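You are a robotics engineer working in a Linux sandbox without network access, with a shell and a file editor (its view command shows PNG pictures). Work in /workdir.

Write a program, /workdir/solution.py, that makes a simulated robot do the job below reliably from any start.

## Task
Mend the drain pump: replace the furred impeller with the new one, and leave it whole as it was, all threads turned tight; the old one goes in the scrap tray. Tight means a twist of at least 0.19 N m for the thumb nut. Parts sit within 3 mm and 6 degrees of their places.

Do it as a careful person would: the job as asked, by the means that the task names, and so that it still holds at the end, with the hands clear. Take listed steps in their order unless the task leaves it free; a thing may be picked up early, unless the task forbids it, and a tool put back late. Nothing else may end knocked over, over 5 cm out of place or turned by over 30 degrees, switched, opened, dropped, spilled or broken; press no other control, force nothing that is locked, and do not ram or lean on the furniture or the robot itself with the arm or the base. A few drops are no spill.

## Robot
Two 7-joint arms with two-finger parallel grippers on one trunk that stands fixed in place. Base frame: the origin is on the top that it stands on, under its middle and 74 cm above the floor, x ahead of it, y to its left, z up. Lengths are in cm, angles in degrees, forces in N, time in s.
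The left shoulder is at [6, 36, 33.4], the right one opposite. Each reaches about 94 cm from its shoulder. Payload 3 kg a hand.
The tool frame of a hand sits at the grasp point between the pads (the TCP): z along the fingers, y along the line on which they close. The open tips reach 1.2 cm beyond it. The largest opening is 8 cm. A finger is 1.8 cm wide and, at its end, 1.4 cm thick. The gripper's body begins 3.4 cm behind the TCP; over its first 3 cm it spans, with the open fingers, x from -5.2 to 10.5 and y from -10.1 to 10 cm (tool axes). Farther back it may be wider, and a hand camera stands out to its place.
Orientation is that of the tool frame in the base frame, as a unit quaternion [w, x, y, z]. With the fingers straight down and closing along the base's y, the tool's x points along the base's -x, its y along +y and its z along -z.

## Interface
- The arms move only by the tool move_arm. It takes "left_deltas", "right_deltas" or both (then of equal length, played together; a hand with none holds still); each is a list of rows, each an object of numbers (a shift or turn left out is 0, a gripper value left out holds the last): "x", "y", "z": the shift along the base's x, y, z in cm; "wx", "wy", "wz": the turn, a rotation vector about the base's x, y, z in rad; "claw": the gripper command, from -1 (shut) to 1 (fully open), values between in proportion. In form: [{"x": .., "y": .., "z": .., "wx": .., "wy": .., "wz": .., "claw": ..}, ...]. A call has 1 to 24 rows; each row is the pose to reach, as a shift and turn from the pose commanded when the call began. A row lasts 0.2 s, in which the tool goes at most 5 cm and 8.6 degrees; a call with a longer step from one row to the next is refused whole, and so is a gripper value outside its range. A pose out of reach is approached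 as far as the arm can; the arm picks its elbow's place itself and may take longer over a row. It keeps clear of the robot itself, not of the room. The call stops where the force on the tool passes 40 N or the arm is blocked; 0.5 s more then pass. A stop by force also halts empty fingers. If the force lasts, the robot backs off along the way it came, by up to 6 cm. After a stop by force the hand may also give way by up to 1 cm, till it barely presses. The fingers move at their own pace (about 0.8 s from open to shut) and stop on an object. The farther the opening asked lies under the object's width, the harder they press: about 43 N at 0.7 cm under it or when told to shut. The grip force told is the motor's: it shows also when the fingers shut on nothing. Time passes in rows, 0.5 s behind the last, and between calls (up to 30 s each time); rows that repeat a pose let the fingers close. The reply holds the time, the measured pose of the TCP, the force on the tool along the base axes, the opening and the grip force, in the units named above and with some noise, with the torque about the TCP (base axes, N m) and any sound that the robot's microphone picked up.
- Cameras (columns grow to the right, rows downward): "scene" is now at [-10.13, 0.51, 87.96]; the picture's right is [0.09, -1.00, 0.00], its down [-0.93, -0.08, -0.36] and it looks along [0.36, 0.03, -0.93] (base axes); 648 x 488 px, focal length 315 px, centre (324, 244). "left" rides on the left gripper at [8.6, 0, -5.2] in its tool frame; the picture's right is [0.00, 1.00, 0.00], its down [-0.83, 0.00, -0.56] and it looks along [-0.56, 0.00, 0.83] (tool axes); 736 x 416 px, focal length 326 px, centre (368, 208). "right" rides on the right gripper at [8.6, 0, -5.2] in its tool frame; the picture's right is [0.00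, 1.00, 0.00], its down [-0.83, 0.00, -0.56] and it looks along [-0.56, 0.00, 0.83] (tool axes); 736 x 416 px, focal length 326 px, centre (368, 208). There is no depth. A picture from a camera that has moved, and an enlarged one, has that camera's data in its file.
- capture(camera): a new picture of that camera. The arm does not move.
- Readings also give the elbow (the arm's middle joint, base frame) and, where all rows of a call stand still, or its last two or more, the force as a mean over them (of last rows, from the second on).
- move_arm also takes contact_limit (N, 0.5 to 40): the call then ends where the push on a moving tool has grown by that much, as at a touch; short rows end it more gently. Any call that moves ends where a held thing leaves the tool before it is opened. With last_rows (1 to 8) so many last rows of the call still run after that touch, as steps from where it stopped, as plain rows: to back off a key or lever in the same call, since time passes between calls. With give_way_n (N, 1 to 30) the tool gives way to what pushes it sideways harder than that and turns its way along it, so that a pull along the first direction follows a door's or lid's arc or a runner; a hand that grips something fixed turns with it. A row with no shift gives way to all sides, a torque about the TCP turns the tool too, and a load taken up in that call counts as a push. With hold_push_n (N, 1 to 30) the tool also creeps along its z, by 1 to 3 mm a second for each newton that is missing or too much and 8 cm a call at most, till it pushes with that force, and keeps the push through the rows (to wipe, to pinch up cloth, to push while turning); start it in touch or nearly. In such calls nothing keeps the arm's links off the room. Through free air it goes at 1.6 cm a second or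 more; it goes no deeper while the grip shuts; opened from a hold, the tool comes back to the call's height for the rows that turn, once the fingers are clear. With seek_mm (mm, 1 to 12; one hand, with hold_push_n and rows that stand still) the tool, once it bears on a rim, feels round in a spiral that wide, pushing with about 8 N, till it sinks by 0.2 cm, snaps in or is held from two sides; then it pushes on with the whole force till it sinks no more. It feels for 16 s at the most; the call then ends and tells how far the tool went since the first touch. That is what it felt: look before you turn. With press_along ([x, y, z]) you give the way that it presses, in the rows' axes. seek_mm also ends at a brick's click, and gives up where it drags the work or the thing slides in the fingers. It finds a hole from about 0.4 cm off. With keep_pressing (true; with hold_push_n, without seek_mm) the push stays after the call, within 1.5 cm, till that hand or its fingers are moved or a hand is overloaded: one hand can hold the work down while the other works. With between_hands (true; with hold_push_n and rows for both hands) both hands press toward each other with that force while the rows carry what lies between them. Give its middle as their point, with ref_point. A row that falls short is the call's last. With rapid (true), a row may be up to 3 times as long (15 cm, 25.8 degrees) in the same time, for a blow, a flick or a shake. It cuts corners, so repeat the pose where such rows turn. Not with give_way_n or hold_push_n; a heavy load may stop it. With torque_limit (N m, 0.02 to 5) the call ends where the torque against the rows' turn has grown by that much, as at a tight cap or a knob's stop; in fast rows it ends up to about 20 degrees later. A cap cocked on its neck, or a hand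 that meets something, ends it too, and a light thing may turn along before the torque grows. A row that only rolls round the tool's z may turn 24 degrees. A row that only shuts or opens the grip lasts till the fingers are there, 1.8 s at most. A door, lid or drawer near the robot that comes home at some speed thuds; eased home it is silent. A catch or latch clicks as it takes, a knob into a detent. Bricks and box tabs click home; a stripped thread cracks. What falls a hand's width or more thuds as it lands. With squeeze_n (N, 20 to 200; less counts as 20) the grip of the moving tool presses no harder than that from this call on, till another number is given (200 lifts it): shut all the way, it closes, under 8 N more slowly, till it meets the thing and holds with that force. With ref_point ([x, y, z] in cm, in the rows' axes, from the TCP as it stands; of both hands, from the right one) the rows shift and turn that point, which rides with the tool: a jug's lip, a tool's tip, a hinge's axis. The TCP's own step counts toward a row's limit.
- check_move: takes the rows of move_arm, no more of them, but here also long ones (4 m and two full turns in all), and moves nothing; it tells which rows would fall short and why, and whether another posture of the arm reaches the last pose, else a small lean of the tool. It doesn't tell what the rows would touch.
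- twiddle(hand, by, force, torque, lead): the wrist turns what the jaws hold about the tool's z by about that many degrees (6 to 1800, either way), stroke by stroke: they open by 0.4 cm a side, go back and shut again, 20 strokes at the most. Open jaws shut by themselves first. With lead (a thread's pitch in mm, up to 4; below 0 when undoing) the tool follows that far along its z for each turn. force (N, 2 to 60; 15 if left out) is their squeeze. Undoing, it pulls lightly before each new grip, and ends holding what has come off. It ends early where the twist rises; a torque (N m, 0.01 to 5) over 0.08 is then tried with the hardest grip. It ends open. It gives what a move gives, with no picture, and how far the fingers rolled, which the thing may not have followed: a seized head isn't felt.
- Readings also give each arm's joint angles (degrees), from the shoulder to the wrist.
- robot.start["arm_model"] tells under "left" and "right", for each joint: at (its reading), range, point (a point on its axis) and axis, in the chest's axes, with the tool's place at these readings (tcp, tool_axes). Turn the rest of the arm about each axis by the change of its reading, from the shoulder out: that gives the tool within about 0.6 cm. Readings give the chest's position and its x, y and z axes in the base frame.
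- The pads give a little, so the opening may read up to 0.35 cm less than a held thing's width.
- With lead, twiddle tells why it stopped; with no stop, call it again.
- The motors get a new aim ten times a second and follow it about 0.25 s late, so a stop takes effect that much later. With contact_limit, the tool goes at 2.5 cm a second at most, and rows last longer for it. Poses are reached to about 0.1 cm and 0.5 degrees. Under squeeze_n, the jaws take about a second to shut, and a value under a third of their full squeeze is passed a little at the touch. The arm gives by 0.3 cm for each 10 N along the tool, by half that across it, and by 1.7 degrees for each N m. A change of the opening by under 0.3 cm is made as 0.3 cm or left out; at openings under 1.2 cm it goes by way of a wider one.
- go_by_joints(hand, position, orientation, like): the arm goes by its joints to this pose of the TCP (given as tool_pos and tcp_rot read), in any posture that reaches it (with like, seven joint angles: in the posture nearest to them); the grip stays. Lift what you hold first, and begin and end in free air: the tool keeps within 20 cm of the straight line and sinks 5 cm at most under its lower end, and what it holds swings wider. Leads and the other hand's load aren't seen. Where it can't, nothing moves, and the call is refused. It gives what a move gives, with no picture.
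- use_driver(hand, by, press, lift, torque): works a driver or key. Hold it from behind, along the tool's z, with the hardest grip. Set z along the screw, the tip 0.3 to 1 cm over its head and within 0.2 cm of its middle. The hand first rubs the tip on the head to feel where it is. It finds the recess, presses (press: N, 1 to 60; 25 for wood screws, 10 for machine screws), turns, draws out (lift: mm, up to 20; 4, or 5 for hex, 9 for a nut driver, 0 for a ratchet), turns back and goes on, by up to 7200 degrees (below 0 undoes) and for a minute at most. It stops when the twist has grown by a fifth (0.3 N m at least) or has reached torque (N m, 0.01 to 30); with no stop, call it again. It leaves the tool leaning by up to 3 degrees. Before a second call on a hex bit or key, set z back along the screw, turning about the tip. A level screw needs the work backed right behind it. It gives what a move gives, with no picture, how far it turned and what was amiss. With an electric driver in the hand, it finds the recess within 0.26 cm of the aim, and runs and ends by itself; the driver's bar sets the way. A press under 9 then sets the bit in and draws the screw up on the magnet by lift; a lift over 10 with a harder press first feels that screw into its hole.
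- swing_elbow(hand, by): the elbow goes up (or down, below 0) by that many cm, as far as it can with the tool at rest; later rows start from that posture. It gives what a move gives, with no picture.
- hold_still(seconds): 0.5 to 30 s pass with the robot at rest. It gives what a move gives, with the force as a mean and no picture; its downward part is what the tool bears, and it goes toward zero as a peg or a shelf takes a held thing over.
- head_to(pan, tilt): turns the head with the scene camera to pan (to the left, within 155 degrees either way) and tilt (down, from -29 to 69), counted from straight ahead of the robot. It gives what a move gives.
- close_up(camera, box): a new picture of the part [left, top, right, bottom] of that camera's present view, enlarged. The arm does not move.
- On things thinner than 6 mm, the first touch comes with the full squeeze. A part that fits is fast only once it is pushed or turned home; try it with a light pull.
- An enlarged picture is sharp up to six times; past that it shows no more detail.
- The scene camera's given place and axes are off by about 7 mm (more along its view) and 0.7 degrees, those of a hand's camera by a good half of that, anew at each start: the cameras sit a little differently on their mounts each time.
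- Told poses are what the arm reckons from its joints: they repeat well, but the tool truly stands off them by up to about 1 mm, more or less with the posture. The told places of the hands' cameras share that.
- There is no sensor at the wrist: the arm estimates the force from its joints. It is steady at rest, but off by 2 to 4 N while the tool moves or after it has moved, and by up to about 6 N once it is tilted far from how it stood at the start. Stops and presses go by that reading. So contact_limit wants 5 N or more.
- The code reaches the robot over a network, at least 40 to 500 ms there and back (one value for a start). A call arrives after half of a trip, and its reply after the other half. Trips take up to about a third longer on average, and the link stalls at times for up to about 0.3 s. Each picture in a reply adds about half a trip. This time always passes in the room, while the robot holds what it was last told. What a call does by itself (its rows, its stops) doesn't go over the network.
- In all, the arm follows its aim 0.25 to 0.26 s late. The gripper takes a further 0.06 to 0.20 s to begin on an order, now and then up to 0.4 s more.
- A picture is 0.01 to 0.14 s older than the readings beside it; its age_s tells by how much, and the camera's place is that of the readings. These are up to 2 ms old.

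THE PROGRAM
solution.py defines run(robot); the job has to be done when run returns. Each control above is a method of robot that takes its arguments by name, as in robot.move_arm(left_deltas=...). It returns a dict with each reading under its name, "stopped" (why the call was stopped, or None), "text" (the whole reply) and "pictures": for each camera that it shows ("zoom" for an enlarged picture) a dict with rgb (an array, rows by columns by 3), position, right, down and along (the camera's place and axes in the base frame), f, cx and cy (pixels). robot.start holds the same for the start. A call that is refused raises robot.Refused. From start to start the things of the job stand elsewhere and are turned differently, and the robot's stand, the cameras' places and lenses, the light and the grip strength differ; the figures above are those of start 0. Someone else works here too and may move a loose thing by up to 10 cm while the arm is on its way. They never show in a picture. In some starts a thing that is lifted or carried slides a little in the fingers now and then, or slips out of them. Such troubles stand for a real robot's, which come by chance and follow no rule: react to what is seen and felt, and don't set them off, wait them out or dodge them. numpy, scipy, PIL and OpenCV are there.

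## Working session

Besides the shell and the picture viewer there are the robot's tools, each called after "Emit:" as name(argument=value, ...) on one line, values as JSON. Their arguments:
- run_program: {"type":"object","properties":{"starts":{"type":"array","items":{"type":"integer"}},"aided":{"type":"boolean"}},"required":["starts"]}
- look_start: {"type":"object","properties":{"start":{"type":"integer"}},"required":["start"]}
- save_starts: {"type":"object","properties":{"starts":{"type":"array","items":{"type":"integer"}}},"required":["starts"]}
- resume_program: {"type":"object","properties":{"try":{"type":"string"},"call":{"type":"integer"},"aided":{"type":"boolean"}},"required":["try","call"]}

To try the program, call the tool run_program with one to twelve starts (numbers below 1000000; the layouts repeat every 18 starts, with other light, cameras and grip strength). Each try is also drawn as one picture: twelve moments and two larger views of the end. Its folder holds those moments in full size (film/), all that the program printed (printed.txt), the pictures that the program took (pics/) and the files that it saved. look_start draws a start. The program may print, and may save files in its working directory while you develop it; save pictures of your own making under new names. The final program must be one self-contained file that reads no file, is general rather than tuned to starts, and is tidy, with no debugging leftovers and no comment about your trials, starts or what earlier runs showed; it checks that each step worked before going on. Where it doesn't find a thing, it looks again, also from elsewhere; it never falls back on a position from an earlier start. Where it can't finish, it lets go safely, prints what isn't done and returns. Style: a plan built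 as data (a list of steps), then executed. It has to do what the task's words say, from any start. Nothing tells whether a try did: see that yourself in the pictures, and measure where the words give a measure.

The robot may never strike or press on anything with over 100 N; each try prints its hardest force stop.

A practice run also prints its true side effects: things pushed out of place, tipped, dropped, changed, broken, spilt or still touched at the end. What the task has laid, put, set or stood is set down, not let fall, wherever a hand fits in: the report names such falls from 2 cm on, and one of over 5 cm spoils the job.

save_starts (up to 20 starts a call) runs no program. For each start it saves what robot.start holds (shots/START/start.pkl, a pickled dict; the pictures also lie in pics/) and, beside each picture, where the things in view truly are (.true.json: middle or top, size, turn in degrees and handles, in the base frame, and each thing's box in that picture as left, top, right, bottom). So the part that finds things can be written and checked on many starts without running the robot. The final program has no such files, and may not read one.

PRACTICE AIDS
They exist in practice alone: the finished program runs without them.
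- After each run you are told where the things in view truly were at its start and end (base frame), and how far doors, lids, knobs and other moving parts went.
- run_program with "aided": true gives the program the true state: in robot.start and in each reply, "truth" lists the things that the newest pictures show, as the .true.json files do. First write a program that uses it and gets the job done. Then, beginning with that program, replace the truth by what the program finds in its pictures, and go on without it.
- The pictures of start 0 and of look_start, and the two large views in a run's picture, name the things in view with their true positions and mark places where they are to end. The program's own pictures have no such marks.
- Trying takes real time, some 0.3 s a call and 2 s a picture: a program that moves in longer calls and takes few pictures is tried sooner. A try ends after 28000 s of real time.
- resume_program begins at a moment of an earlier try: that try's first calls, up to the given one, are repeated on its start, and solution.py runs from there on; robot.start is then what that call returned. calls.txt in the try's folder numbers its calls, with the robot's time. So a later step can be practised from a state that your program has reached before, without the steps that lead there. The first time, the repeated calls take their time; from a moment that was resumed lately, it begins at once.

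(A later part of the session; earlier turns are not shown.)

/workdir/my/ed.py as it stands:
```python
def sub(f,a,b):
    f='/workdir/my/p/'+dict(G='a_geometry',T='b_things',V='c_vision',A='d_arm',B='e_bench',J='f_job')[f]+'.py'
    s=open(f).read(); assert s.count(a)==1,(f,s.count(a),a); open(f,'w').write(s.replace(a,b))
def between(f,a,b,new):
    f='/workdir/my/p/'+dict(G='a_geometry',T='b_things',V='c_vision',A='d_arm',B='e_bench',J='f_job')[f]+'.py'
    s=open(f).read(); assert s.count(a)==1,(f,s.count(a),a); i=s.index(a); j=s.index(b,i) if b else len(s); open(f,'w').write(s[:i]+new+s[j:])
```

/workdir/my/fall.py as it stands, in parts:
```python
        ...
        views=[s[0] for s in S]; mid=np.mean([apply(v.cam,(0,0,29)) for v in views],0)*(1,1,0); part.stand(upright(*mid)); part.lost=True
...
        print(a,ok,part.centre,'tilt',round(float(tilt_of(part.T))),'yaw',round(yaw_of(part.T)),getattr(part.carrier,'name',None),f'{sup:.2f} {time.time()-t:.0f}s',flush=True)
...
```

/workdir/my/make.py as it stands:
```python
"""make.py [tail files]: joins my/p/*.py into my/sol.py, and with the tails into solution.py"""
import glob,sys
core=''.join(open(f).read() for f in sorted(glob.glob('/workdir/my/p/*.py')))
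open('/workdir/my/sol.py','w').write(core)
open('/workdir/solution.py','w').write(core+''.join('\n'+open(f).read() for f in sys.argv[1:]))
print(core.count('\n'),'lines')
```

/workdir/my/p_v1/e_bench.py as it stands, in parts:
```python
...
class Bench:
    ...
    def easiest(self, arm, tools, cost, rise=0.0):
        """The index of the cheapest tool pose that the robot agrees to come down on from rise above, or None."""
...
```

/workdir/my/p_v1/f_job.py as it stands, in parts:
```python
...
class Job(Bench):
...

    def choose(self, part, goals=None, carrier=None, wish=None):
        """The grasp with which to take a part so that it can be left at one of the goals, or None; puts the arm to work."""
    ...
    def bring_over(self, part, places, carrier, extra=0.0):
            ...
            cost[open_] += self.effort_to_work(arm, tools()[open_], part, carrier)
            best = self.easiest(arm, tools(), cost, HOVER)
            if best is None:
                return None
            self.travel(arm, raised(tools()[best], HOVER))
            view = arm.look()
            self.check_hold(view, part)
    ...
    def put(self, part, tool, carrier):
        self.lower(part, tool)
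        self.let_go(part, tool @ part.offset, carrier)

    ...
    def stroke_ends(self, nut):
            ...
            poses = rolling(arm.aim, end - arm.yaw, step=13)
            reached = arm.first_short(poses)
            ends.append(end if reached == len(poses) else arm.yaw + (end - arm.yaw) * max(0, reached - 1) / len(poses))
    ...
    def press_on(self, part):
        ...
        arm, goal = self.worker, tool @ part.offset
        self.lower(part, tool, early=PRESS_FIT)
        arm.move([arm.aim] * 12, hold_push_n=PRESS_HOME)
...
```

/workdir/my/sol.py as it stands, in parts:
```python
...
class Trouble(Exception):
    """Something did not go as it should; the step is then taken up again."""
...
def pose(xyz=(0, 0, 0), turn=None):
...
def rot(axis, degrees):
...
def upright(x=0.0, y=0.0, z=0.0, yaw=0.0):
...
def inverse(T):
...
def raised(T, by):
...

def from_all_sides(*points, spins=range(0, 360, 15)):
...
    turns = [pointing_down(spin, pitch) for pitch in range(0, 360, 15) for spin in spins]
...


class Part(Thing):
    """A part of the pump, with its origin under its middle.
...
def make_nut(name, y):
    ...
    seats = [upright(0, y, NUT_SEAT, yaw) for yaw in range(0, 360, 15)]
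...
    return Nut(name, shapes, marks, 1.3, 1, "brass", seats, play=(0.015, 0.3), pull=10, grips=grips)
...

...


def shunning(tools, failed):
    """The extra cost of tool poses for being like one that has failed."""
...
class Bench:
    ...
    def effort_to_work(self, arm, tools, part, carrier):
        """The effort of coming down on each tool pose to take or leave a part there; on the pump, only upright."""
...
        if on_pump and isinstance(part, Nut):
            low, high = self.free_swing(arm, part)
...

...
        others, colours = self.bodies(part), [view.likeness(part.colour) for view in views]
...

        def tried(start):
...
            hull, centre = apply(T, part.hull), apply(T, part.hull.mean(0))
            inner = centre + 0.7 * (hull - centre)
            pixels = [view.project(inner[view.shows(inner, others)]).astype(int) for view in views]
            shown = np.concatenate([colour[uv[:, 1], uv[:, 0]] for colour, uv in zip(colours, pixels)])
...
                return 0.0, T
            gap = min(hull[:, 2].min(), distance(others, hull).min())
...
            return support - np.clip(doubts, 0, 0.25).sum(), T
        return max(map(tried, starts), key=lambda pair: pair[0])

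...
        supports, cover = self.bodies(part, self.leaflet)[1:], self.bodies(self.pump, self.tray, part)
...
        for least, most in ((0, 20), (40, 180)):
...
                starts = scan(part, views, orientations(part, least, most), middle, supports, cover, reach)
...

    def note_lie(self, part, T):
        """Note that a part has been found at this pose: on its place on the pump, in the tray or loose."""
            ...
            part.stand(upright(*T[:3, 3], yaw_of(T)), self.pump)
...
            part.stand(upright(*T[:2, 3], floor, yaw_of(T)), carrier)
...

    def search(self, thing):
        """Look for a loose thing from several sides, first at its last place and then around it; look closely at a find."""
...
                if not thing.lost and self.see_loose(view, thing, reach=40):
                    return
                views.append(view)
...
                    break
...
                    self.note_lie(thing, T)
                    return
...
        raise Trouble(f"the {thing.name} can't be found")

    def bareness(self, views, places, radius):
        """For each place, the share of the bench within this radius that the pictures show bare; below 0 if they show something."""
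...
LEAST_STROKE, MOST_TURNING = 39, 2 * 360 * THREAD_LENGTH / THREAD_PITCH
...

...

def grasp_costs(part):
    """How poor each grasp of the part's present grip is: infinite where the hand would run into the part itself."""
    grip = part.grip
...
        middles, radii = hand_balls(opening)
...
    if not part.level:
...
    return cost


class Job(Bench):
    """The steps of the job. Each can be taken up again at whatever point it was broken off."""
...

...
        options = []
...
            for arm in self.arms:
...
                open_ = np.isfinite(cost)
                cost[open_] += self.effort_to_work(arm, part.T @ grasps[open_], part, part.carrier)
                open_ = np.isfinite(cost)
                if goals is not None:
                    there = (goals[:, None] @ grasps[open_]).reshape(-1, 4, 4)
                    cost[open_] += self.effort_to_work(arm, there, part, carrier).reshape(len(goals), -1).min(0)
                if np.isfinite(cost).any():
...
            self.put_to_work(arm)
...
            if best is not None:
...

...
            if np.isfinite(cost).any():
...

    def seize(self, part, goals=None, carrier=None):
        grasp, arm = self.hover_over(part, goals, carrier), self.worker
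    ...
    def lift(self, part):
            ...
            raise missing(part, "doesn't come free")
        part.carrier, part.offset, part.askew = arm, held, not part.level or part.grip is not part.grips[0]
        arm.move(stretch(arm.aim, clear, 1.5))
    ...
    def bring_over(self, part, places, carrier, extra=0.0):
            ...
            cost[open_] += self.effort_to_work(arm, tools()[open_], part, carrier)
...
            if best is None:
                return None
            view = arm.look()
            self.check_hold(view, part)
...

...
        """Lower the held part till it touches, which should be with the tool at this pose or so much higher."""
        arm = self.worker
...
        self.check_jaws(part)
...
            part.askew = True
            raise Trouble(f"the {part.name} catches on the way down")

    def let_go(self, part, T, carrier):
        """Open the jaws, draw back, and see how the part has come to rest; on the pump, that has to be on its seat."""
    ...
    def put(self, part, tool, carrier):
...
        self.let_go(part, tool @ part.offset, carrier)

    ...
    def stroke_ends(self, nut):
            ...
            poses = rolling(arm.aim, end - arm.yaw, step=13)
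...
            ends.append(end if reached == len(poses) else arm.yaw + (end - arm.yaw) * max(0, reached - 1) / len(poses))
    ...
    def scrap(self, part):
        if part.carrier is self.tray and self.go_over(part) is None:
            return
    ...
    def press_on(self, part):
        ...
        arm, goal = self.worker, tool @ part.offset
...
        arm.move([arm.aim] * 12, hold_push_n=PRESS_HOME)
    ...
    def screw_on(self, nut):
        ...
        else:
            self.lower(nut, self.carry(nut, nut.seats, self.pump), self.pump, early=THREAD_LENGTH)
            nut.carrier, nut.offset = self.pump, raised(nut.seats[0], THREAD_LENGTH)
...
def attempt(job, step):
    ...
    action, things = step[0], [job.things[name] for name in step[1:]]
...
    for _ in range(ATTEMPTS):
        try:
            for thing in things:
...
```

```bash
cd /workdir; cat > /tmp/e.py <<'EOF'
import sys; sys.path.insert(0,'/workdir/my')
from ed import *
between('B','    def best_lie','    def note_lie','''    def best_lie(self, views, part, starts, dismissed, spread=(0.4, 0.4, 0.4, 8, 8, 8)):
        """Fit a part from each start, away from its twin and from dismissed places.
        Gives the best credit, for outline, colour, being in sight and resting on something, and that pose."""
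        others, colours = self.bodies(part), [view.likeness(part.colour) for view in views]
        taken = dismissed + [other.centre for other in self.parts if other is not part and other.radius == part.radius]

        def tried(start):
            T, support = fit_body(views, part.shapes, start, others, spread)
            hull, centre = apply(T, part.hull), apply(T, part.hull.mean(0))
            inner = centre + 0.7 * (hull - centre)
            pixels = [view.project(inner[view.shows(inner, others)]).astype(int) for view in views]
            shown = np.concatenate([colour[uv[:, 1], uv[:, 0]] for colour, uv in zip(colours, pixels)])
            if len(shown) < len(inner) / 2 or any(np.linalg.norm(centre - place) < 1.5 for place in taken):
                return 0.0, T
            gap = min(hull[:, 2].min(), distance(others, hull).min())
            doubts = (1 - len(shown) / len(views) / len(inner)) / 4, (0.7 - shown.mean()) / 2, max(-gap - 0.1, gap - 0.7)
            return support - np.clip(doubts, 0, 0.25).sum(), T
        return max(map(tried, starts), key=lambda pair: pair[0])

    def see_fallen(self, views, part, T, reach, dismissed):
        """How well, and in which pose, pictures from several sides best show the part lying within reach of T."""
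        supports, cover = self.bodies(part, self.leaflet)[1:], self.bodies(self.pump, self.tray, part)
        middle = apply(T, part.hull.mean(0)) * (1, 1, 0)
        credit, T = self.best_lie(views, part, [T, self.pump.T @ part.seats[0]], dismissed)
        for least, most in ((0, 20), (40, 180)):
            if credit < 0.85:
                starts = scan(part, views, orientations(part, least, most), middle, supports, cover, reach)
                credit, T = self.best_lie(views, part, [T, *starts[:20]], dismissed)
        half = pose((0, 0, part.hull[:, 2].max() / 2))
        spun = [T @ upright(yaw=spin) for spin in range(0, part.symmetry, 20)]
        flat = [upright(*(T @ half)[:2, 3], 0, yaw_of(T)) @ half @ pose(turn=rot("x", flip)) @ inverse(half) for flip in (0, 180)]
        credit, T = self.best_lie(views, part, flat, dismissed, (0.4, 0.4, 0.02, 0.1, 0.1, 8))
        return max((credit + 0.04, T), self.best_lie(views, part, spun, dismissed), key=lambda pair: pair[0])

''')
sub('B','elif tilt_of(T) < 8 and T[2, 3] < floor + 0.2:','elif tilt_of(T) < 5 and T[2, 3] < floor + 0.25:')
between('B','    def search','    def bareness','''    def search(self, thing):
        """Look for a loose thing from several sides, first at its last place and then around it; look closely at a find."""
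        last, dismissed = thing.T, []
        for shift in ((0, 0, 0), *circle(20, 0, 6), *circle(40, 0, 10)):
            guess, views = pose(shift) @ last, []
            for view in self.views_of(np.r_[guess[:2, 3], 3], 29):
                if not thing.lost and self.see_loose(view, thing, reach=40):
                    return
                views.append(view)
            for _ in range(2 if thing in self.parts and len(views) > 1 else 0):
                credit, T = self.see_fallen(views, thing, guess, 15, dismissed)
                if credit < 0.5:
                    break
                centre = apply(T, thing.hull.mean(0))
                close = list(self.views_of(centre, 15 + thing.radius))
                credit, T = self.see_fallen(close if len(close) > 1 else close + views, thing, T, 3, dismissed)
                if credit > 0.65:
                    self.note_lie(thing, T)
                    return
                dismissed.append(centre)
        raise Trouble(f"the {thing.name} can't be found")

''')
between('T','def from_all_sides','class Part','''def from_all_sides(*points, spins=range(0, 360, 15)):
    """Grasps that have one of these points between the pads, at their middle or nearer to their ends and edges."""
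    turns = [pointing_down(spin, pitch) for pitch in range(0, 360, 15) for spin in spins]
    on_pads = [(x, 0, z) for z in (0, 0.35, 0.7) for x in (0, 0.45, -0.45)]
    return [pose(point - turn @ on_pad, turn) for on_pad in on_pads for point in points for turn in turns]


''')
sub('T','Grip(2.37, 4.0, from_all_sides((0, 0, 0.7)))','Grip(2.37, 3.3, from_all_sides((0, 0, 0.9)))')
between('J','def grasp_costs','class Job','''def grasp_costs(part):
    """How poor each grasp of the part's present grip is: infinite where the hand would run into the part itself."""
    grip = part.grip
    tools, cost = part.T @ grip.grasps, np.linspace(0, 12, len(grip.grasps)) + 15 * part.grips.index(grip)
    open_ = np.flatnonzero(np.isfinite(leaning_cost(tools)) & (room_below(tools, grip.opening) > 0))
    for rise, opening in ((0, grip.width + 0.3), (0.6, grip.opening), (1.2, grip.opening), (2, grip.opening), (3, grip.opening)):
        middles, radii = hand_balls(opening)
        open_ = open_[(distance([part.body], apply_all(raised(tools[open_], rise), middles)) - radii).min(1) > -0.05]
    cost[np.setdiff1d(range(len(cost)), open_)] = np.inf
    if not part.level:
        rests = np.array([most_upright(part, grasp) for grasp in grip.grasps[open_]]).reshape(-1, 4, 4)
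        cost[open_] += tilt_of(rests) / 2 + 8 * apply_all(rests, part.hull)[..., 2].min(1)
    return cost


''')
sub('B','''def shunning''','''def leaning_cost(tools, most=80):
    """The cost of each tool pose for not pointing straight down: infinite where it leans too far or to a side."""
    lean = 180 - tilt_of(tools)
    return np.where((lean > most) | (np.abs(tools[:, 2, 1]) > 0.36), np.inf, lean / 5)


def shunning''')
sub('B','''        lean, on_pump = 180 - tilt_of(tools), carrier is self.pump
        cost = np.where((lean > (4 if on_pump else 80)) | (np.abs(tools[:, 2, 1]) > 0.36), np.inf, lean / 5)
''','''        on_pump = carrier is self.pump
        cost = leaning_cost(tools, 4 if on_pump else 80)
''')
between('J','    def choose','    def seize','''    def go_over(self, part, goals=None, carrier=None):
        """Bring an open hand over a part, if possible for a grasp that can leave it at one of the goals.
        Gives the grasp, or None."""
        options = []
        for grip in part.grips[:1] if part.carrier is self.pump or goals is not None else part.grips:
            part.grip, grasps = grip, grip.grasps
            own = grasp_costs(part)
            for arm in self.arms:
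                cost = own + 25 * (arm is not self.worker)
                open_ = np.isfinite(cost)
                cost[open_] += self.effort_to_work(arm, part.T @ grasps[open_], part, part.carrier)
                open_ = np.isfinite(cost)
                if goals is not None:
                    there = (goals[:, None] @ grasps[open_]).reshape(-1, 4, 4)
                    cost[open_] += self.effort_to_work(arm, there, part, carrier).reshape(len(goals), -1).min(0)
                if np.isfinite(cost).any():
                    options.append((arm, grip, cost))
        for arm, grip, cost in sorted(options, key=lambda option: option[2].min()):
            part.grip = grip
            self.put_to_work(arm)
            best = self.go_over_easiest(arm, part.T @ grip.grasps, cost, grip.opening)
            if best is not None:
                return grip.grasps[best]
        return None if goals is None else self.go_over(part)

    def shove(self, part):
        """Push a part that no hand can close on toward more room, with the jaws shut."""
        hull, ways = apply(part.T, part.hull), circle(1, 0, 16)
        gaps = distance(self.bodies(part), hull + (0, 0, 0.65) + np.arange(1, SHOVE)[:, None, None, None] * ways[:, None]).min(2)
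        ways, gains = ways[gaps.min(0) > 0], gaps[-1, gaps.min(0) > 0].clip(0, 8)
        behind = part.centre * (1, 1, 0) + ways * (((hull - part.centre) @ ways.T).min(0)[:, None] - 2.2)
        hands = np.array(from_above(max(0, hull[:, 2].min()) + 1.4))
        tools = np.array([pose(place) @ hands for place in behind]).reshape(-1, 4, 4)
        ways, gains = (np.repeat(column, len(hands), axis=0) for column in (ways, gains))
        for arm in sorted(self.arms, key=lambda arm: arm is not self.worker):
            cost = leaning_cost(tools) - 5 * gains + sum(self.effort(arm, raised(tools, rise), SHUT) / 6 for rise in (0, 3, HOVER))
            for length in np.linspace(0, SHOVE, 4)[1:]:
                pushed = tools.copy()
                pushed[:, :3, 3] += length * ways
                cost += self.effort(arm, pushed, SHUT, [part]) / 6
            if np.isfinite(cost).any():
                self.put_to_work(arm)
                best = self.go_over_easiest(arm, tools, cost, SHUT)
                if best is not None:
                    arm.refused.append(tools[best])
                    if not arm.come_down(tools[best]):
                        arm.feel_to(pose(SHOVE * ways[best]) @ tools[best], limit=10)
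                    arm.feel_to(raised(arm.aim, HOVER))
                    part.lost = True
                    self.search(part)
                    return
        raise missing(part, "is out of the hands' reach")

    def hover_over(self, part, goals, carrier):
        """Bring an open hand over the part where it truly is; gives the grasp."""
        for _ in range(6):
            grasp, arm = self.go_over(part, goals if part.level else None, carrier), self.worker
            if part.carrier is self.pump:
                if grasp is None:
                    raise Trouble(f"no hand can get at the {part.name}")
                if not self.see_on_pump(arm.look(), part):
                    raise missing(part, "isn't seen on the pump")
            elif grasp is None:
                self.shove(part)
            elif not self.see_loose(arm.look(), part):
                self.search(part)
            if grasp is not None and is_near(raised(part.T @ grasp, HOVER), arm.aim, 0.7, 6):
                return grasp
        raise missing(part, "isn't where it was seen")

''')
sub('J','REGRIPS = 6','REGRIPS, SHOVE = 6, 9')
sub('J','arm, held, not part.level','arm, held, not part.level or part.grip is not part.grips[0]')
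sub('J','''            best = self.easiest(arm, tools(), cost, HOVER)
            if best is None:
                return None
            self.travel(arm, raised(tools()[best], HOVER))
''','''            best = self.go_over_easiest(arm, tools(), cost)
            if best is None:
                return None
''')
between('J','    def lower','    def let_go','''    def lower(self, part, tool, carrier, early=0.0):
        """Lower the held part till it touches, which should be with the tool at this pose or so much higher."""
        arm = self.worker
        arm.come_down(tool, min(1.0 if part.askew else 0.45, room_below(tool, part.grip.opening)) - early, limit=6)
        self.check_jaws(part)
        if arm.T[2, 3] - tool[2, 3] > early + (0.25 if carrier is self.pump else 1.5):
            part.askew = True
            raise Trouble(f"the {part.name} catches on the way down")

''')
sub('J','        self.lower(part, tool)\n','        self.lower(part, tool, carrier)\n')
sub('J','self.lower(part, tool, early=PRESS_FIT)','self.lower(part, tool, self.pump, early=PRESS_FIT)')
sub('J','self.carry(nut, nut.seats, self.pump), early=','self.carry(nut, nut.seats, self.pump), self.pump, early=')
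sub('J','self.choose(part) is None','self.go_over(part) is None')
sub('J','reached = arm.first_short(poses)','reached = min(arm.first_short(poses), self.first_too_near(arm, poses))')
sub('J','''    for _ in range(ATTEMPTS):
''','''    for arm in job.arms:
        arm.refused.clear()
    for _ in range(ATTEMPTS):
''')
EOF
python3 /tmp/e.py; python3 my/make.py; python3 - <<'EOF'
s=open('/workdir/my/fall.py').read()
a=s.index("import sol; sol.DEBUG"); b=s.index('\n',a)
s=s[:a]+"sup,T=job.see_fallen(views,part,part.T,15,[]); job.note_lie(part,T); ok=''"+s[b:]
open('/workdir/my/fall.py','w').write(s)
EOF
cat > /tmp/t.py <<'EOF'
import sys; sys.path.insert(0,'/workdir/my')
from sol import *
import time
for part in (make_nut('n',4.6),make_plate(),make_housing(),make_impeller('i','blue')):
  for name,turn in (('up',np.eye(3)),('x90',rot('x',90)),('y90',rot('y',90)),('x128',rot('x',128)),('x180',rot('x',180))):
    part.stand(pose((30,0,-(part.hull@turn[2]).min()),turn))
    out=[]
    for part.grip in part.grips:
        t=time.time(); c=grasp_costs(part); tools=part.T@part.grip.grasps
        lean=180-tilt_of(tools); c=c+leaning_cost(tools)
        k=c.argmin(); R=most_upright(part,part.grip.grasps[k])
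        if np.isfinite(c[k]): out.append(f'n{np.isfinite(c).sum()} c{c[k]:.0f} lean{lean[k]:.0f} k{k*9//len(c)} ->{tilt_of(R):.0f} gap{apply(R,part.hull)[:,2].min():.1f} lean{180-tilt_of(R@part.grip.grasps[k]):.0f} {time.time()-t:.1f}s')
        else: out.append('-')
    print(part.name[:7],name,' | '.join(out))
EOF
python3 /tmp/t.py; python3 my/fall.py 5:93:left 6:147:right 10:148:left 13:147:right 16:183:right 4:210:furred 11:282:furred
```

```text
1644 lines
n up n120 c0 lean0 k0 ->0 gap0.0 lean0 0.0s | n216 c23 lean0 k6 ->0 gap0.0 lean0 0.1s
n x90 - | n48 c35 lean30 k6 ->5 gap0.4 lean55 0.1s
n y90 - | n48 c35 lean30 k6 ->5 gap0.4 lean55 0.1s
n x128 - | n58 c51 lean23 k3 ->50 gap0.3 lean55 0.1s
n x180 - | -
clamp p up n12 c0 lean0 k0 ->0 gap0.0 lean0 0.0s | n302 c15 lean0 k0 ->0 gap0.0 lean0 0.1s
clamp p x90 n4 c18 lean45 k6 ->0 gap0.0 lean45 0.0s | n457 c24 lean30 k0 ->5 gap0.0 lean55 0.6s
clamp p y90 - | n64 c33 lean30 k7 ->5 gap0.0 lean55 0.1s
clamp p x128 - | n391 c33 lean38 k0 ->20 gap0.0 lean70 0.5s
clamp p x180 - | n156 c59 lean45 k1 ->65 gap0.0 lean70 0.2s
pump ho up n168 c0 lean0 k0 ->0 gap0.0 lean0 0.0s | n1576 c15 lean0 k0 ->0 gap0.0 lean0 0.2s | n413 c37 lean15 k3 ->0 gap0.0 lean15 0.1s
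pump ho x90 n6 c20 lean60 k6 ->0 gap0.0 lean30 0.0s | n178 c18 lean15 k0 ->0 gap0.0 lean75 0.3s | n40 c46 lean33 k6 ->0 gap0.2 lean60 0.1s
pump ho y90 n6 c19 lean60 k5 ->0 gap0.0 lean30 0.0s | n128 c20 lean21 k0 ->0 gap0.0 lean75 0.2s | n80 c44 lean33 k5 ->0 gap0.0 lean60 0.1s
pump ho x128 - | - | n46 c59 lean40 k6 ->25 gap0.0 lean65 0.1s
pump ho x180 - | - | n913 c74 lean30 k0 ->75 gap0.0 lean75 1.1s
i up n144 c0 lean0 k0 ->0 gap0.0 lean0 0.0s | -
i x90 n1 c26 lean45 k8 ->10 gap-0.0 lean35 0.0s | n156 c32 lean30 k0 ->5 gap1.1 lean55 0.2s
i y90 n1 c24 lean45 k7 ->10 gap0.0 lean35 0.0s | n156 c32 lean30 k0 ->5 gap1.1 lean55 0.2s
i x128 - | n176 c45 lean23 k0 ->50 gap0.0 lean55 0.2s
i x180 - | n1344 c69 lean30 k0 ->95 gap0.0 lean55 1.5s
5:93:left  [ 29.01 -11.45   0.63] tilt 0 yaw 0 None 0.73 9s
6:147:right  [ 19.83 -18.54   0.77] tilt 180 yaw 180 None 0.77 8s
10:148:left  [30.85 27.67  0.76] tilt 180 yaw 0 None 0.66 9s
13:147:right  [45.18  7.28  0.63] tilt 0 yaw 33 None 0.76 8s
16:183:right  [34.58  7.04  5.38] tilt 110 yaw 179 None 0.62 8s
4:210:furred  [31.11  1.92  7.76] tilt 173 yaw 11 None 0.70 16s
11:282:furred  [30.88  6.81  7.89] tilt 166 yaw 41 None 0.71 15s
```

```bash
cd /workdir && wc -l my/p/*.py my/t_*.py && cat my/p/a_geometry.py my/p/b_things.py
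```

```text
  226 my/p/a_geometry.py
  170 my/p/b_things.py
  204 my/p/c_vision.py
  226 my/p/d_arm.py
  338 my/p/e_bench.py
  480 my/p/f_job.py
   41 my/t_drop.py
   64 my/t_log.py
    8 my/t_survey.py
   21 my/t_x.py
 1778 total
"""Mend the drain pump: swap its furred impeller for the new one.

The job is the list PLAN at the end of this file, which run() works through step by step.
Things are found in the hand cameras' pictures, first roughly by their colours and then exactly by
fitting their shapes to edges. Lengths are in cm, angles in degrees, forces in N; poses are 4 x 4 matrices.
"""
import contextlib
import itertools
import math
import re

import cv2
import numpy as np
from scipy.spatial.transform import Rotation


class Trouble(Exception):
    """Something did not go as it should; the step is then taken up again."""


# ---------------------------------------------------------------- poses

def pose(xyz=(0, 0, 0), turn=None):
    T = np.eye(4)
    T[:3, 3] = xyz
    if turn is not None:
        T[:3, :3] = turn
    return T


def rot(axis, degrees):
    return Rotation.from_euler(axis, degrees, degrees=True).as_matrix()


def upright(x=0.0, y=0.0, z=0.0, yaw=0.0):
    return pose((x, y, z), rot("z", yaw))


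def pointing_down(yaw, pitch=0.0, roll=0.0):
    """The tool's turn with the fingers down and the camera looking toward yaw; pitch lifts the camera."""
    return rot("ZXY", (yaw, roll, 180 + pitch))


def nudge(six):
    """A small motion: a shift, and a rotation vector in degrees."""
    return pose(six[:3], Rotation.from_rotvec(six[3:], degrees=True).as_matrix())


def inverse(T):
    return pose(-T[:3, :3].T @ T[:3, 3], T[:3, :3].T)


def apply(T, points):
    return np.asarray(points, float) @ T[:3, :3].T + T[:3, 3]


def apply_all(poses, points):
    return np.einsum("...ij,mj->...mi", poses[..., :3, :3], points) + poses[..., None, :3, 3]


def raised(T, by):
    return pose((0, 0, by)) @ T


def unit(vectors):
    return vectors / (np.linalg.norm(vectors, axis=-1, keepdims=True) + 1e-12)


def wrapped(degrees, period=360):
    return (degrees + period / 2) % period - period / 2


def yaw_of(T):
    return math.degrees(math.atan2(T[1, 0], T[0, 0]))


def apart(A, B):
    """The distance and the angle between poses."""
    cosine = (np.sum(A[..., :3, :3] * B[..., :3, :3], axis=(-2, -1)) - 1) / 2
    return np.linalg.norm(A[..., :3, 3] - B[..., :3, 3], axis=-1), np.degrees(np.arccos(np.clip(cosine, -1, 1)))


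def is_near(A, B, length, angle):
    return np.logical_and(*(found <= most for found, most in zip(apart(A, B), (length, angle))))


def tilt_of(T):
    """How far a pose's z axis is from pointing up."""
    return np.degrees(np.arccos(T[..., 2, 2].clip(-1, 1)))


def circle(radius, z, count, at=(0, 0)):
    a = 2 * math.pi * (np.arange(count) + 0.5) / count
    return np.c_[at[0] + radius * np.cos(a), at[1] + radius * np.sin(a), np.full(count, z)]


def lattice(xs, ys, zs):
    return np.array(list(itertools.product(xs, ys, zs)), float)


def segment(a, b, gap):
    """Points along a line, with its direction at each."""
    a, b = np.array(a, float), np.array(b, float)
    count = max(1, int(np.linalg.norm(b - a) / gap))
    return a + (np.arange(count)[:, None] + 0.5) / count * (b - a), np.tile(unit(b - a), (count, 1))


# ---------------------------------------------------------------- shapes
# In its own frame a shape tells its edges as seen from an eye, which points it hides from that eye,
# and how far points are from it. A body is a pair: a list of shapes and a pose.

SKIN = 0.03
FAR = 99.0


class Lines:
    """Edges without any bulk."""

    def __init__(self, *ends):
        self.T, self.ends = np.eye(4), ends

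    def edges(self, eye, gap):
        return [segment(a, b, gap) for a, b in self.ends]

    def hides(self, eye, points):
        return False

    def distance(self, points):
        return FAR


class Ring(Lines):
    """A round edge without any bulk."""

    def __init__(self, radius, z, at=(0, 0, 0)):
        self.T, self.radius, self.z = pose(at), radius, z

    def edges(self, eye, gap):
        points = circle(self.radius, self.z, max(10, int(2 * math.pi * self.radius / gap)))
        return [(points, unit(np.cross((0, 0, 1), points)))]


class Rod:
    """A cylinder along z; rims are the heights at which it shows a round edge."""

    def __init__(self, radius, low, high, at=(0, 0, 0), turn=None, rims=(), sides=True):
        self.T, self.radius, self.low, self.high, self.rims, self.sides = pose(at, turn), radius, low, high, rims, sides

    def edges(self, eye, gap):
        found = [edge for z in self.rims for edge in Ring(self.radius, z).edges(eye, gap)]
        away = math.hypot(eye[0], eye[1])
        if self.sides and away > 1.5 * self.radius:
            for sign in (-1, 1):
                a = math.atan2(eye[1], eye[0]) + sign * math.acos(self.radius / away)
                x, y = self.radius * math.cos(a), self.radius * math.sin(a)
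                found.append(segment((x, y, self.low), (x, y, self.high), gap))
        return found

    def hides(self, eye, points):
        x, y, z = points.T
        dx, dy, dz = (eye - points).T
        square = dx * dx + dy * dy + 1e-12
        nearest = -(x * dx + y * dy) / square
        root = nearest ** 2 - (x * x + y * y - (self.radius - SKIN) ** 2) / square
        half = np.sqrt(np.maximum(root, 0))
        caps = (np.array([[self.low + SKIN], [self.high - SKIN]]) - z) / (dz + 1e-12)
        return np.maximum(nearest - half, caps.min(0)).clip(0) < np.minimum(nearest + half, caps.max(0)).clip(None, 1)

    def distance(self, points):
        across = np.hypot(points[..., 0], points[..., 1]) - self.radius
        along = np.maximum(self.low - points[..., 2], points[..., 2] - self.high)
        return np.hypot(across.clip(0), along.clip(0))


class Block:
    """A box; trim is the length of its rounded corners, and a plain box shows no edges."""

    def __init__(self, xs, ys, zs, at=(0, 0, 0), turn=None, trim=0.0, plain=False):
        self.T, self.trim, self.plain = pose(at, turn), trim, plain
        self.span = np.sort(np.array([xs, ys, zs], float), axis=1).T

    def edges(self, eye, gap):
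        found = []
        for axis in range(0 if self.plain else 2 if self.trim else 3):
            others = [(axis + 1) % 3, (axis + 2) % 3]
            for corner in itertools.product(*self.span[:, others].T):
                ends = self.span + [[self.trim], [-self.trim]]
                ends[:, others] = corner
                found.append(segment(*ends, gap))
        return found

    def hides(self, eye, points):
        t = ((self.span + [[SKIN], [-SKIN]])[:, None] - points) / (eye - points + 1e-12)
        return t.min(0).max(1).clip(0) < t.max(0).min(1).clip(None, 1)

    def distance(self, points):
        outside = np.maximum(self.span[0] - points, points - self.span[1]).clip(0)
        return np.sqrt(np.einsum("...i,...i", outside, outside))


def hidden(bodies, eye, points):
    out = np.zeros(len(points), bool)
    for shapes, T in bodies:
        for shape in shapes:
            back = inverse(T @ shape.T)
            out |= shape.hides(apply(back, eye), apply(back, points))
    return out


def distance(bodies, points):
    out = np.full(points.shape[:-1], FAR)
    for shapes, T in bodies:
        for shape in shapes:
            out = np.minimum(out, shape.distance(apply(inverse(T @ shape.T), points)))
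    return out


def outline(shapes, T, eye, gap, others=()):
    """The points and directions, in the body's own frame, of those edges that the eye sees."""
    found = [(apply(shape.T, points), along @ shape.T[:3, :3].T)
             for shape in shapes for points, along in shape.edges(apply(inverse(T @ shape.T), eye), gap)]
    points, along = (np.vstack(column) for column in zip(*found))
    seen = ~hidden([(shapes, T), *others], eye, apply(T, points))
    return points[seen], along[seen]


# ---------------------------------------------------------------- the things of the job

class Thing:
    """Something with a shape and marks (points that do or don't show a colour); it looks the same again when turned
    by its symmetry. Its pose is kept relative to what carries it: the pump, the tray, an arm, or None for the bench."""

    def __init__(self, name, shapes, marks, radius, symmetry=360):
        self.name, self.shapes, self.marks, self.radius, self.symmetry = name, shapes, marks, radius, symmetry
        self.carrier, self.offset, self.lost = None, None, True

    @property
    def T(self):
        return self.offset if self.carrier is None else self.carrier.T @ self.offset

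    @property
    def body(self):
        return self.shapes, self.T

    def stand(self, T, carrier=None):
        self.carrier, self.offset = carrier, T if carrier is None else inverse(carrier.T) @ T
        self.lost = False


class Grip:
    """Tool poses that take a part by one feature, the best first; what the jaws then read, and their opening around it."""

    def __init__(self, width, opening, grasps):
        self.width, self.opening, self.grasps = width, opening, np.array(grasps)


def from_above(height, spins=range(0, 360, 15)):
    """Grasps on a part's axis that keep the finger tips at the same level however the hand is pitched."""
    turns = [pointing_down(spin, pitch) for pitch in (0, 15, -15, 30, -30, 45, -45) for spin in spins]
    return [pose((0, 0, height - FINGER_TIP[2] + np.abs(turn[2]) @ FINGER_TIP), turn) for turn in turns]


def from_all_sides(*points, spins=range(0, 360, 15)):
    """Grasps that have one of these points between the pads, at their middle or nearer to their ends and edges."""
    turns = [pointing_down(spin, pitch) for pitch in range(0, 360, 15) for spin in spins]
    on_pads = [(x, 0, z) for z in (0, 0.35, 0.7) for x in (0, 0.45, -0.45)]
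    return [pose(point - turn @ on_pad, turn) for on_pad in on_pads for point in points for turn in turns]


class Part(Thing):
    """A part of the pump, with its origin under its middle.

    seats: its poses on the pump that are all alike; play: how far it may be off them across and along its axis;
    pull: the most that it may take to lift it there; grips: the usual one, then those for a part that has fallen.
    """

    def __init__(self, name, shapes, marks, radius, symmetry, colour, seats, play, pull, grips):
        super().__init__(name, shapes, marks, radius, symmetry)
        self.colour, self.seats, self.play, self.pull = colour, np.array(seats), play, pull
        self.grips, self.grip, self.askew = grips, grips[0], False
        self.hull = np.vstack([outline(shapes, np.eye(4), eye, 1.0)[0] for eye in FAR * np.vstack([np.eye(3), -np.eye(3)])])
        self.hull = np.unique(self.hull.round(1), axis=0)

    @property
    def centre(self):
        return apply(self.T, self.hull.mean(0))

    @property
    def level(self):
        """Whether it stands upright on the bench or on what carries it."""
        return tilt_of(self.offset) < 4 and (self.carrier is not None or self.offset[2, 3] < 0.25)


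class Nut(Part):
    @property
    def thread_left(self):
        """How far the nut is, on its stud, from being right down."""
        return self.offset[2, 3] - NUT_SEAT

    def tool(self, yaw, T=None):
        return pose(apply(self.T if T is None else T, self.grips[0].grasps[0, :3, 3]), pointing_down(yaw))


STUD_Y, SHAFT_SEAT, HOUSING_SEAT, PLATE_SEAT, NUT_SEAT = 4.6, 7.7, 7.0, 10.7, 11.1
THREAD_PITCH, THREAD_LENGTH = 0.1, 0.6
TRAY_FLOOR = 0.4
FINGER_TIP = (0.9, 0, 1.2)


def make_pump():
    """Its origin is on the bench under the shaft, the outlet points along -x and the studs stand on y."""
    shapes = [Block((-5, 6.03), (-8.52, 8.52), (0, 0.58), trim=0.3),
              Block((-3.37, 3.37), (-5.96, 5.96), (6.3, 7), trim=1.6),
              Block((-5.6, -3.3), (-2.8, 1.2), (6.3, 7), plain=True),
              Block((-3, 5.8), (-2.5, 2.5), (0.6, 5), plain=True),
              Block((-2.5, 2.5), (-4.3, 4.3), (0.6, 6.4), plain=True),
              Ring(0.6, SHAFT_SEAT), Rod(0.3, SHAFT_SEAT, 8.86), Ring(0.18, 9.11)]
    shapes += [Ring(0.39, 0.98, (x, y, 0)) for x in (-3.6, 4.6) for y in (-7.2, 7.2)]
    shapes += [Block((-5, -4), ys, (7, 9.4), plain=True) for ys in ((-2.6, -1.8), (0.2, 1))]
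    for at in ((0, STUD_Y, 0), (0, -STUD_Y, 0)):
        shapes += [Rod(0.625, 7, PLATE_SEAT, at), Rod(0.3, PLATE_SEAT, 11.76, at), Ring(0.27, 11.96, at)]
    marks = {"green": lattice((-4.4, -2.2, 0.5, 3, 5.4), (-7.7, 7.7), [0.6]),
             "brass": np.vstack([circle(0.7, 12.5, 5, (0, y)) for y in (-STUD_Y, STUD_Y)]),
             "cream": lattice((-3.6, -4.6, -5.5), [-0.8], [9.3]),
             "not green": np.vstack([lattice((-3, 4), (-9.5, 9.5), [0.3]), lattice((-6, 7), (-7, 7), [0.3])])}
    return Thing("pump", shapes, marks, 10.5)


def make_nut(name, y):
    shapes = [Rod(1.25, 0.4, 1.4, rims=[0.4, 1.4]), Rod(0.66, 0, 0.4, rims=[0]), Ring(0.45, 0), Ring(0.3, 1.4)]
    marks = {"brass": circle(0.75, 1.3, 12), "not brass": circle(1.9, 0.8, 8)}
    seats = [upright(0, y, NUT_SEAT, yaw) for yaw in range(0, 360, 15)]
    grips = [Grip(2.37, 3.0, from_above(1.5)), Grip(2.37, 3.3, from_all_sides((0, 0, 0.9)))]
    return Nut(name, shapes, marks, 1.3, 1, "brass", seats, play=(0.015, 0.3), pull=10, grips=grips)


def make_plate():
    shapes = [Block((-2.2, 2.2), (-6, 6), (0, 0.4), trim=0.05), Ring(1.38, 0.4)]
    shapes += [Ring(0.36, 0.4, (0, y, 0)) for y in (-STUD_Y, STUD_Y)]
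    shapes += [Block((1.91 * s, 2.2 * s), (-2.18, 2.18), (0.2, 1.7), trim=0.05) for s in (-1, 1)]
    marks = {"edge": np.vstack([lattice((-2.2, 2.2), (-5.5, -4.5, -3.5, 3.5, 4.5, 5.5), [0.3]),
                                lattice((-1.5, -0.5, 0.5, 1.5), (-6, 6), [0.3]), lattice((-2.05, 2.05), (-1.5, 0, 1.5), [1.7]),
                                lattice([0], (-1.38, 1.38, -STUD_Y, STUD_Y), [0.4])]),
             "not edge": np.vstack([lattice((-1.1, 1.1), (-4.6, 4.6), [0.4]), lattice((-3.4, 3.4), (-5, 5), [0]),
                                    lattice([0], (-7.2, 7.2), [0])])}
    across = from_all_sides((0, 0, 1.3), (0, -1.8, 1.3), (0, 1.8, 1.3), (0, -4.5, 0.2), (0, 4.5, 0.2), spins=(90, 270))
    by_a_tab = from_all_sides((-2.05, 0, 1.3), (2.05, 0, 1.3), spins=(0, 180))
    grips = [Grip(4.33, 6.5, from_above(1.77, spins=(90, 270))), Grip(4.35, 6.5, across + by_a_tab)]
    return Part("clamp plate", shapes, marks, 6.4, 180, "grey", [upright(z=PLATE_SEAT)], play=(0.12, 0.04), pull=15, grips=grips)


def make_housing():
    shapes = [Rod(2.855, 0, 3.7, rims=[0, 3.7]), Rod(1.3, 3.7, 5.65), Ring(0.974, 5.8),
              Rod(0.955, 2.7, 6, (0, -0.8, 1.61), rot("y", -90), rims=[6])]
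    marks = {"cream": np.vstack([circle(2.3, 3.7, 10), lattice((-3.6, -4.3, -5, -5.6), [-0.8], [2])]),
             "not cream": circle(4.2, 2.5, 10)[[0, 1, 2, 3, 7, 8, 9]]}
    grips = [Grip(2.45, 4.2, from_above(5.15)), Grip(2.45, 4.6, from_all_sides((0, 0, 5))),
             Grip(5.6, 8, from_all_sides((0, 0, 1.85)))]
    return Part("pump housing", shapes, marks, 6.2, 360, "cream", [upright(z=HOUSING_SEAT)], play=(0.1, 0.06), pull=15, grips=grips)


def make_impeller(name, colour):
    shapes = [Rod(2, 0, 0.2, rims=[0, 0.2]), Rod(0.75, 0, 1.17, sides=False), Rod(0.75, 1.17, 2.38), Ring(0.65, 2.5)]
    shapes += [Block((0.7, 1.94), (-0.1, 0.1), (0.1, 1.17), turn=rot("z", 90 + 60 * k)) for k in range(6)]
    marks = {colour: np.vstack([circle(1.45, 0.5, 10), circle(0.35, 2.3, 3)]), "not " + colour: circle(2.7, 0.6, 8)}
    seats = [upright(z=SHAFT_SEAT, yaw=yaw) for yaw in range(0, 360, 60)]
    grips = [Grip(1.39, 3.0, from_above(2.65)), Grip(3.9, 6.0, from_all_sides((0, 0, 0.5)))]
    return Part(name, shapes, marks, 2.0, 60, colour, seats, play=(0.02, 0.3), pull=38, grips=grips)


def make_tray():
    shapes = [Block((-5.6, 5.6), (-4.1, 4.1), (0, TRAY_FLOOR), plain=True)]
    shapes += [Block((-6.4, 6.4), (4.4 * s, 5 * s), (0, 3), plain=True) for s in (-1, 1)]
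    shapes += [Block((5.9 * s, 6.5 * s), (-4.9, 4.9), (0, 3), plain=True) for s in (-1, 1)]

    def frame(x, y):
        return np.vstack([lattice((-x, x), (-3, 0, 3), [3]), lattice((-4.5, -1.5, 1.5, 4.5), (-y, y), [3])])
    marks = {"red": np.vstack([frame(5.9, 4.4), lattice((-2, 2), [0], [1])]), "not red": frame(7.2, 5.7)}
    return Thing("scrap tray", shapes, marks, 8.2, 180)


def make_leaflet():
    """A tent of card; its printed face looks along -y."""
    slope = rot("x", 63.2)
    shapes = [Block((-21, 21), (0, 29.7), (-0.2, 0), (0, -9.65, 0), slope, trim=0.05),
              Block((-21, 21), (-3, 9.65), (0, 13), plain=True), Block((-21, 21), (2, 7), (0, 22), plain=True)]

    def on_face(*places):
        return apply(pose((0, -9.65, 0), slope), [(across, up, 0) for across, up in places])
    marks = {"green": on_face((-17.5, 19.5), (-14, 17.8), (-11.5, 19), (-7.5, 5), (-1, 3), (2, 4.5), (6.3, 10), (6.3, 4),
                              (6.3, 7), (18.3, 10), (18.3, 7), (18.3, 3.7), (9, 11.2), (16, 11.2)),
             "blue": on_face((-4.7, 19.8), (-1.3, 25.2), (12.3, 6.8)),
             "paper": on_face(*itertools.product((-19.8, 20.1), (2, 9, 16, 23, 28.5)), (4, 28), (12, 28), (-10, 1), (10, 1))}
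    return Thing("leaflet", shapes, marks, 23.0)
```

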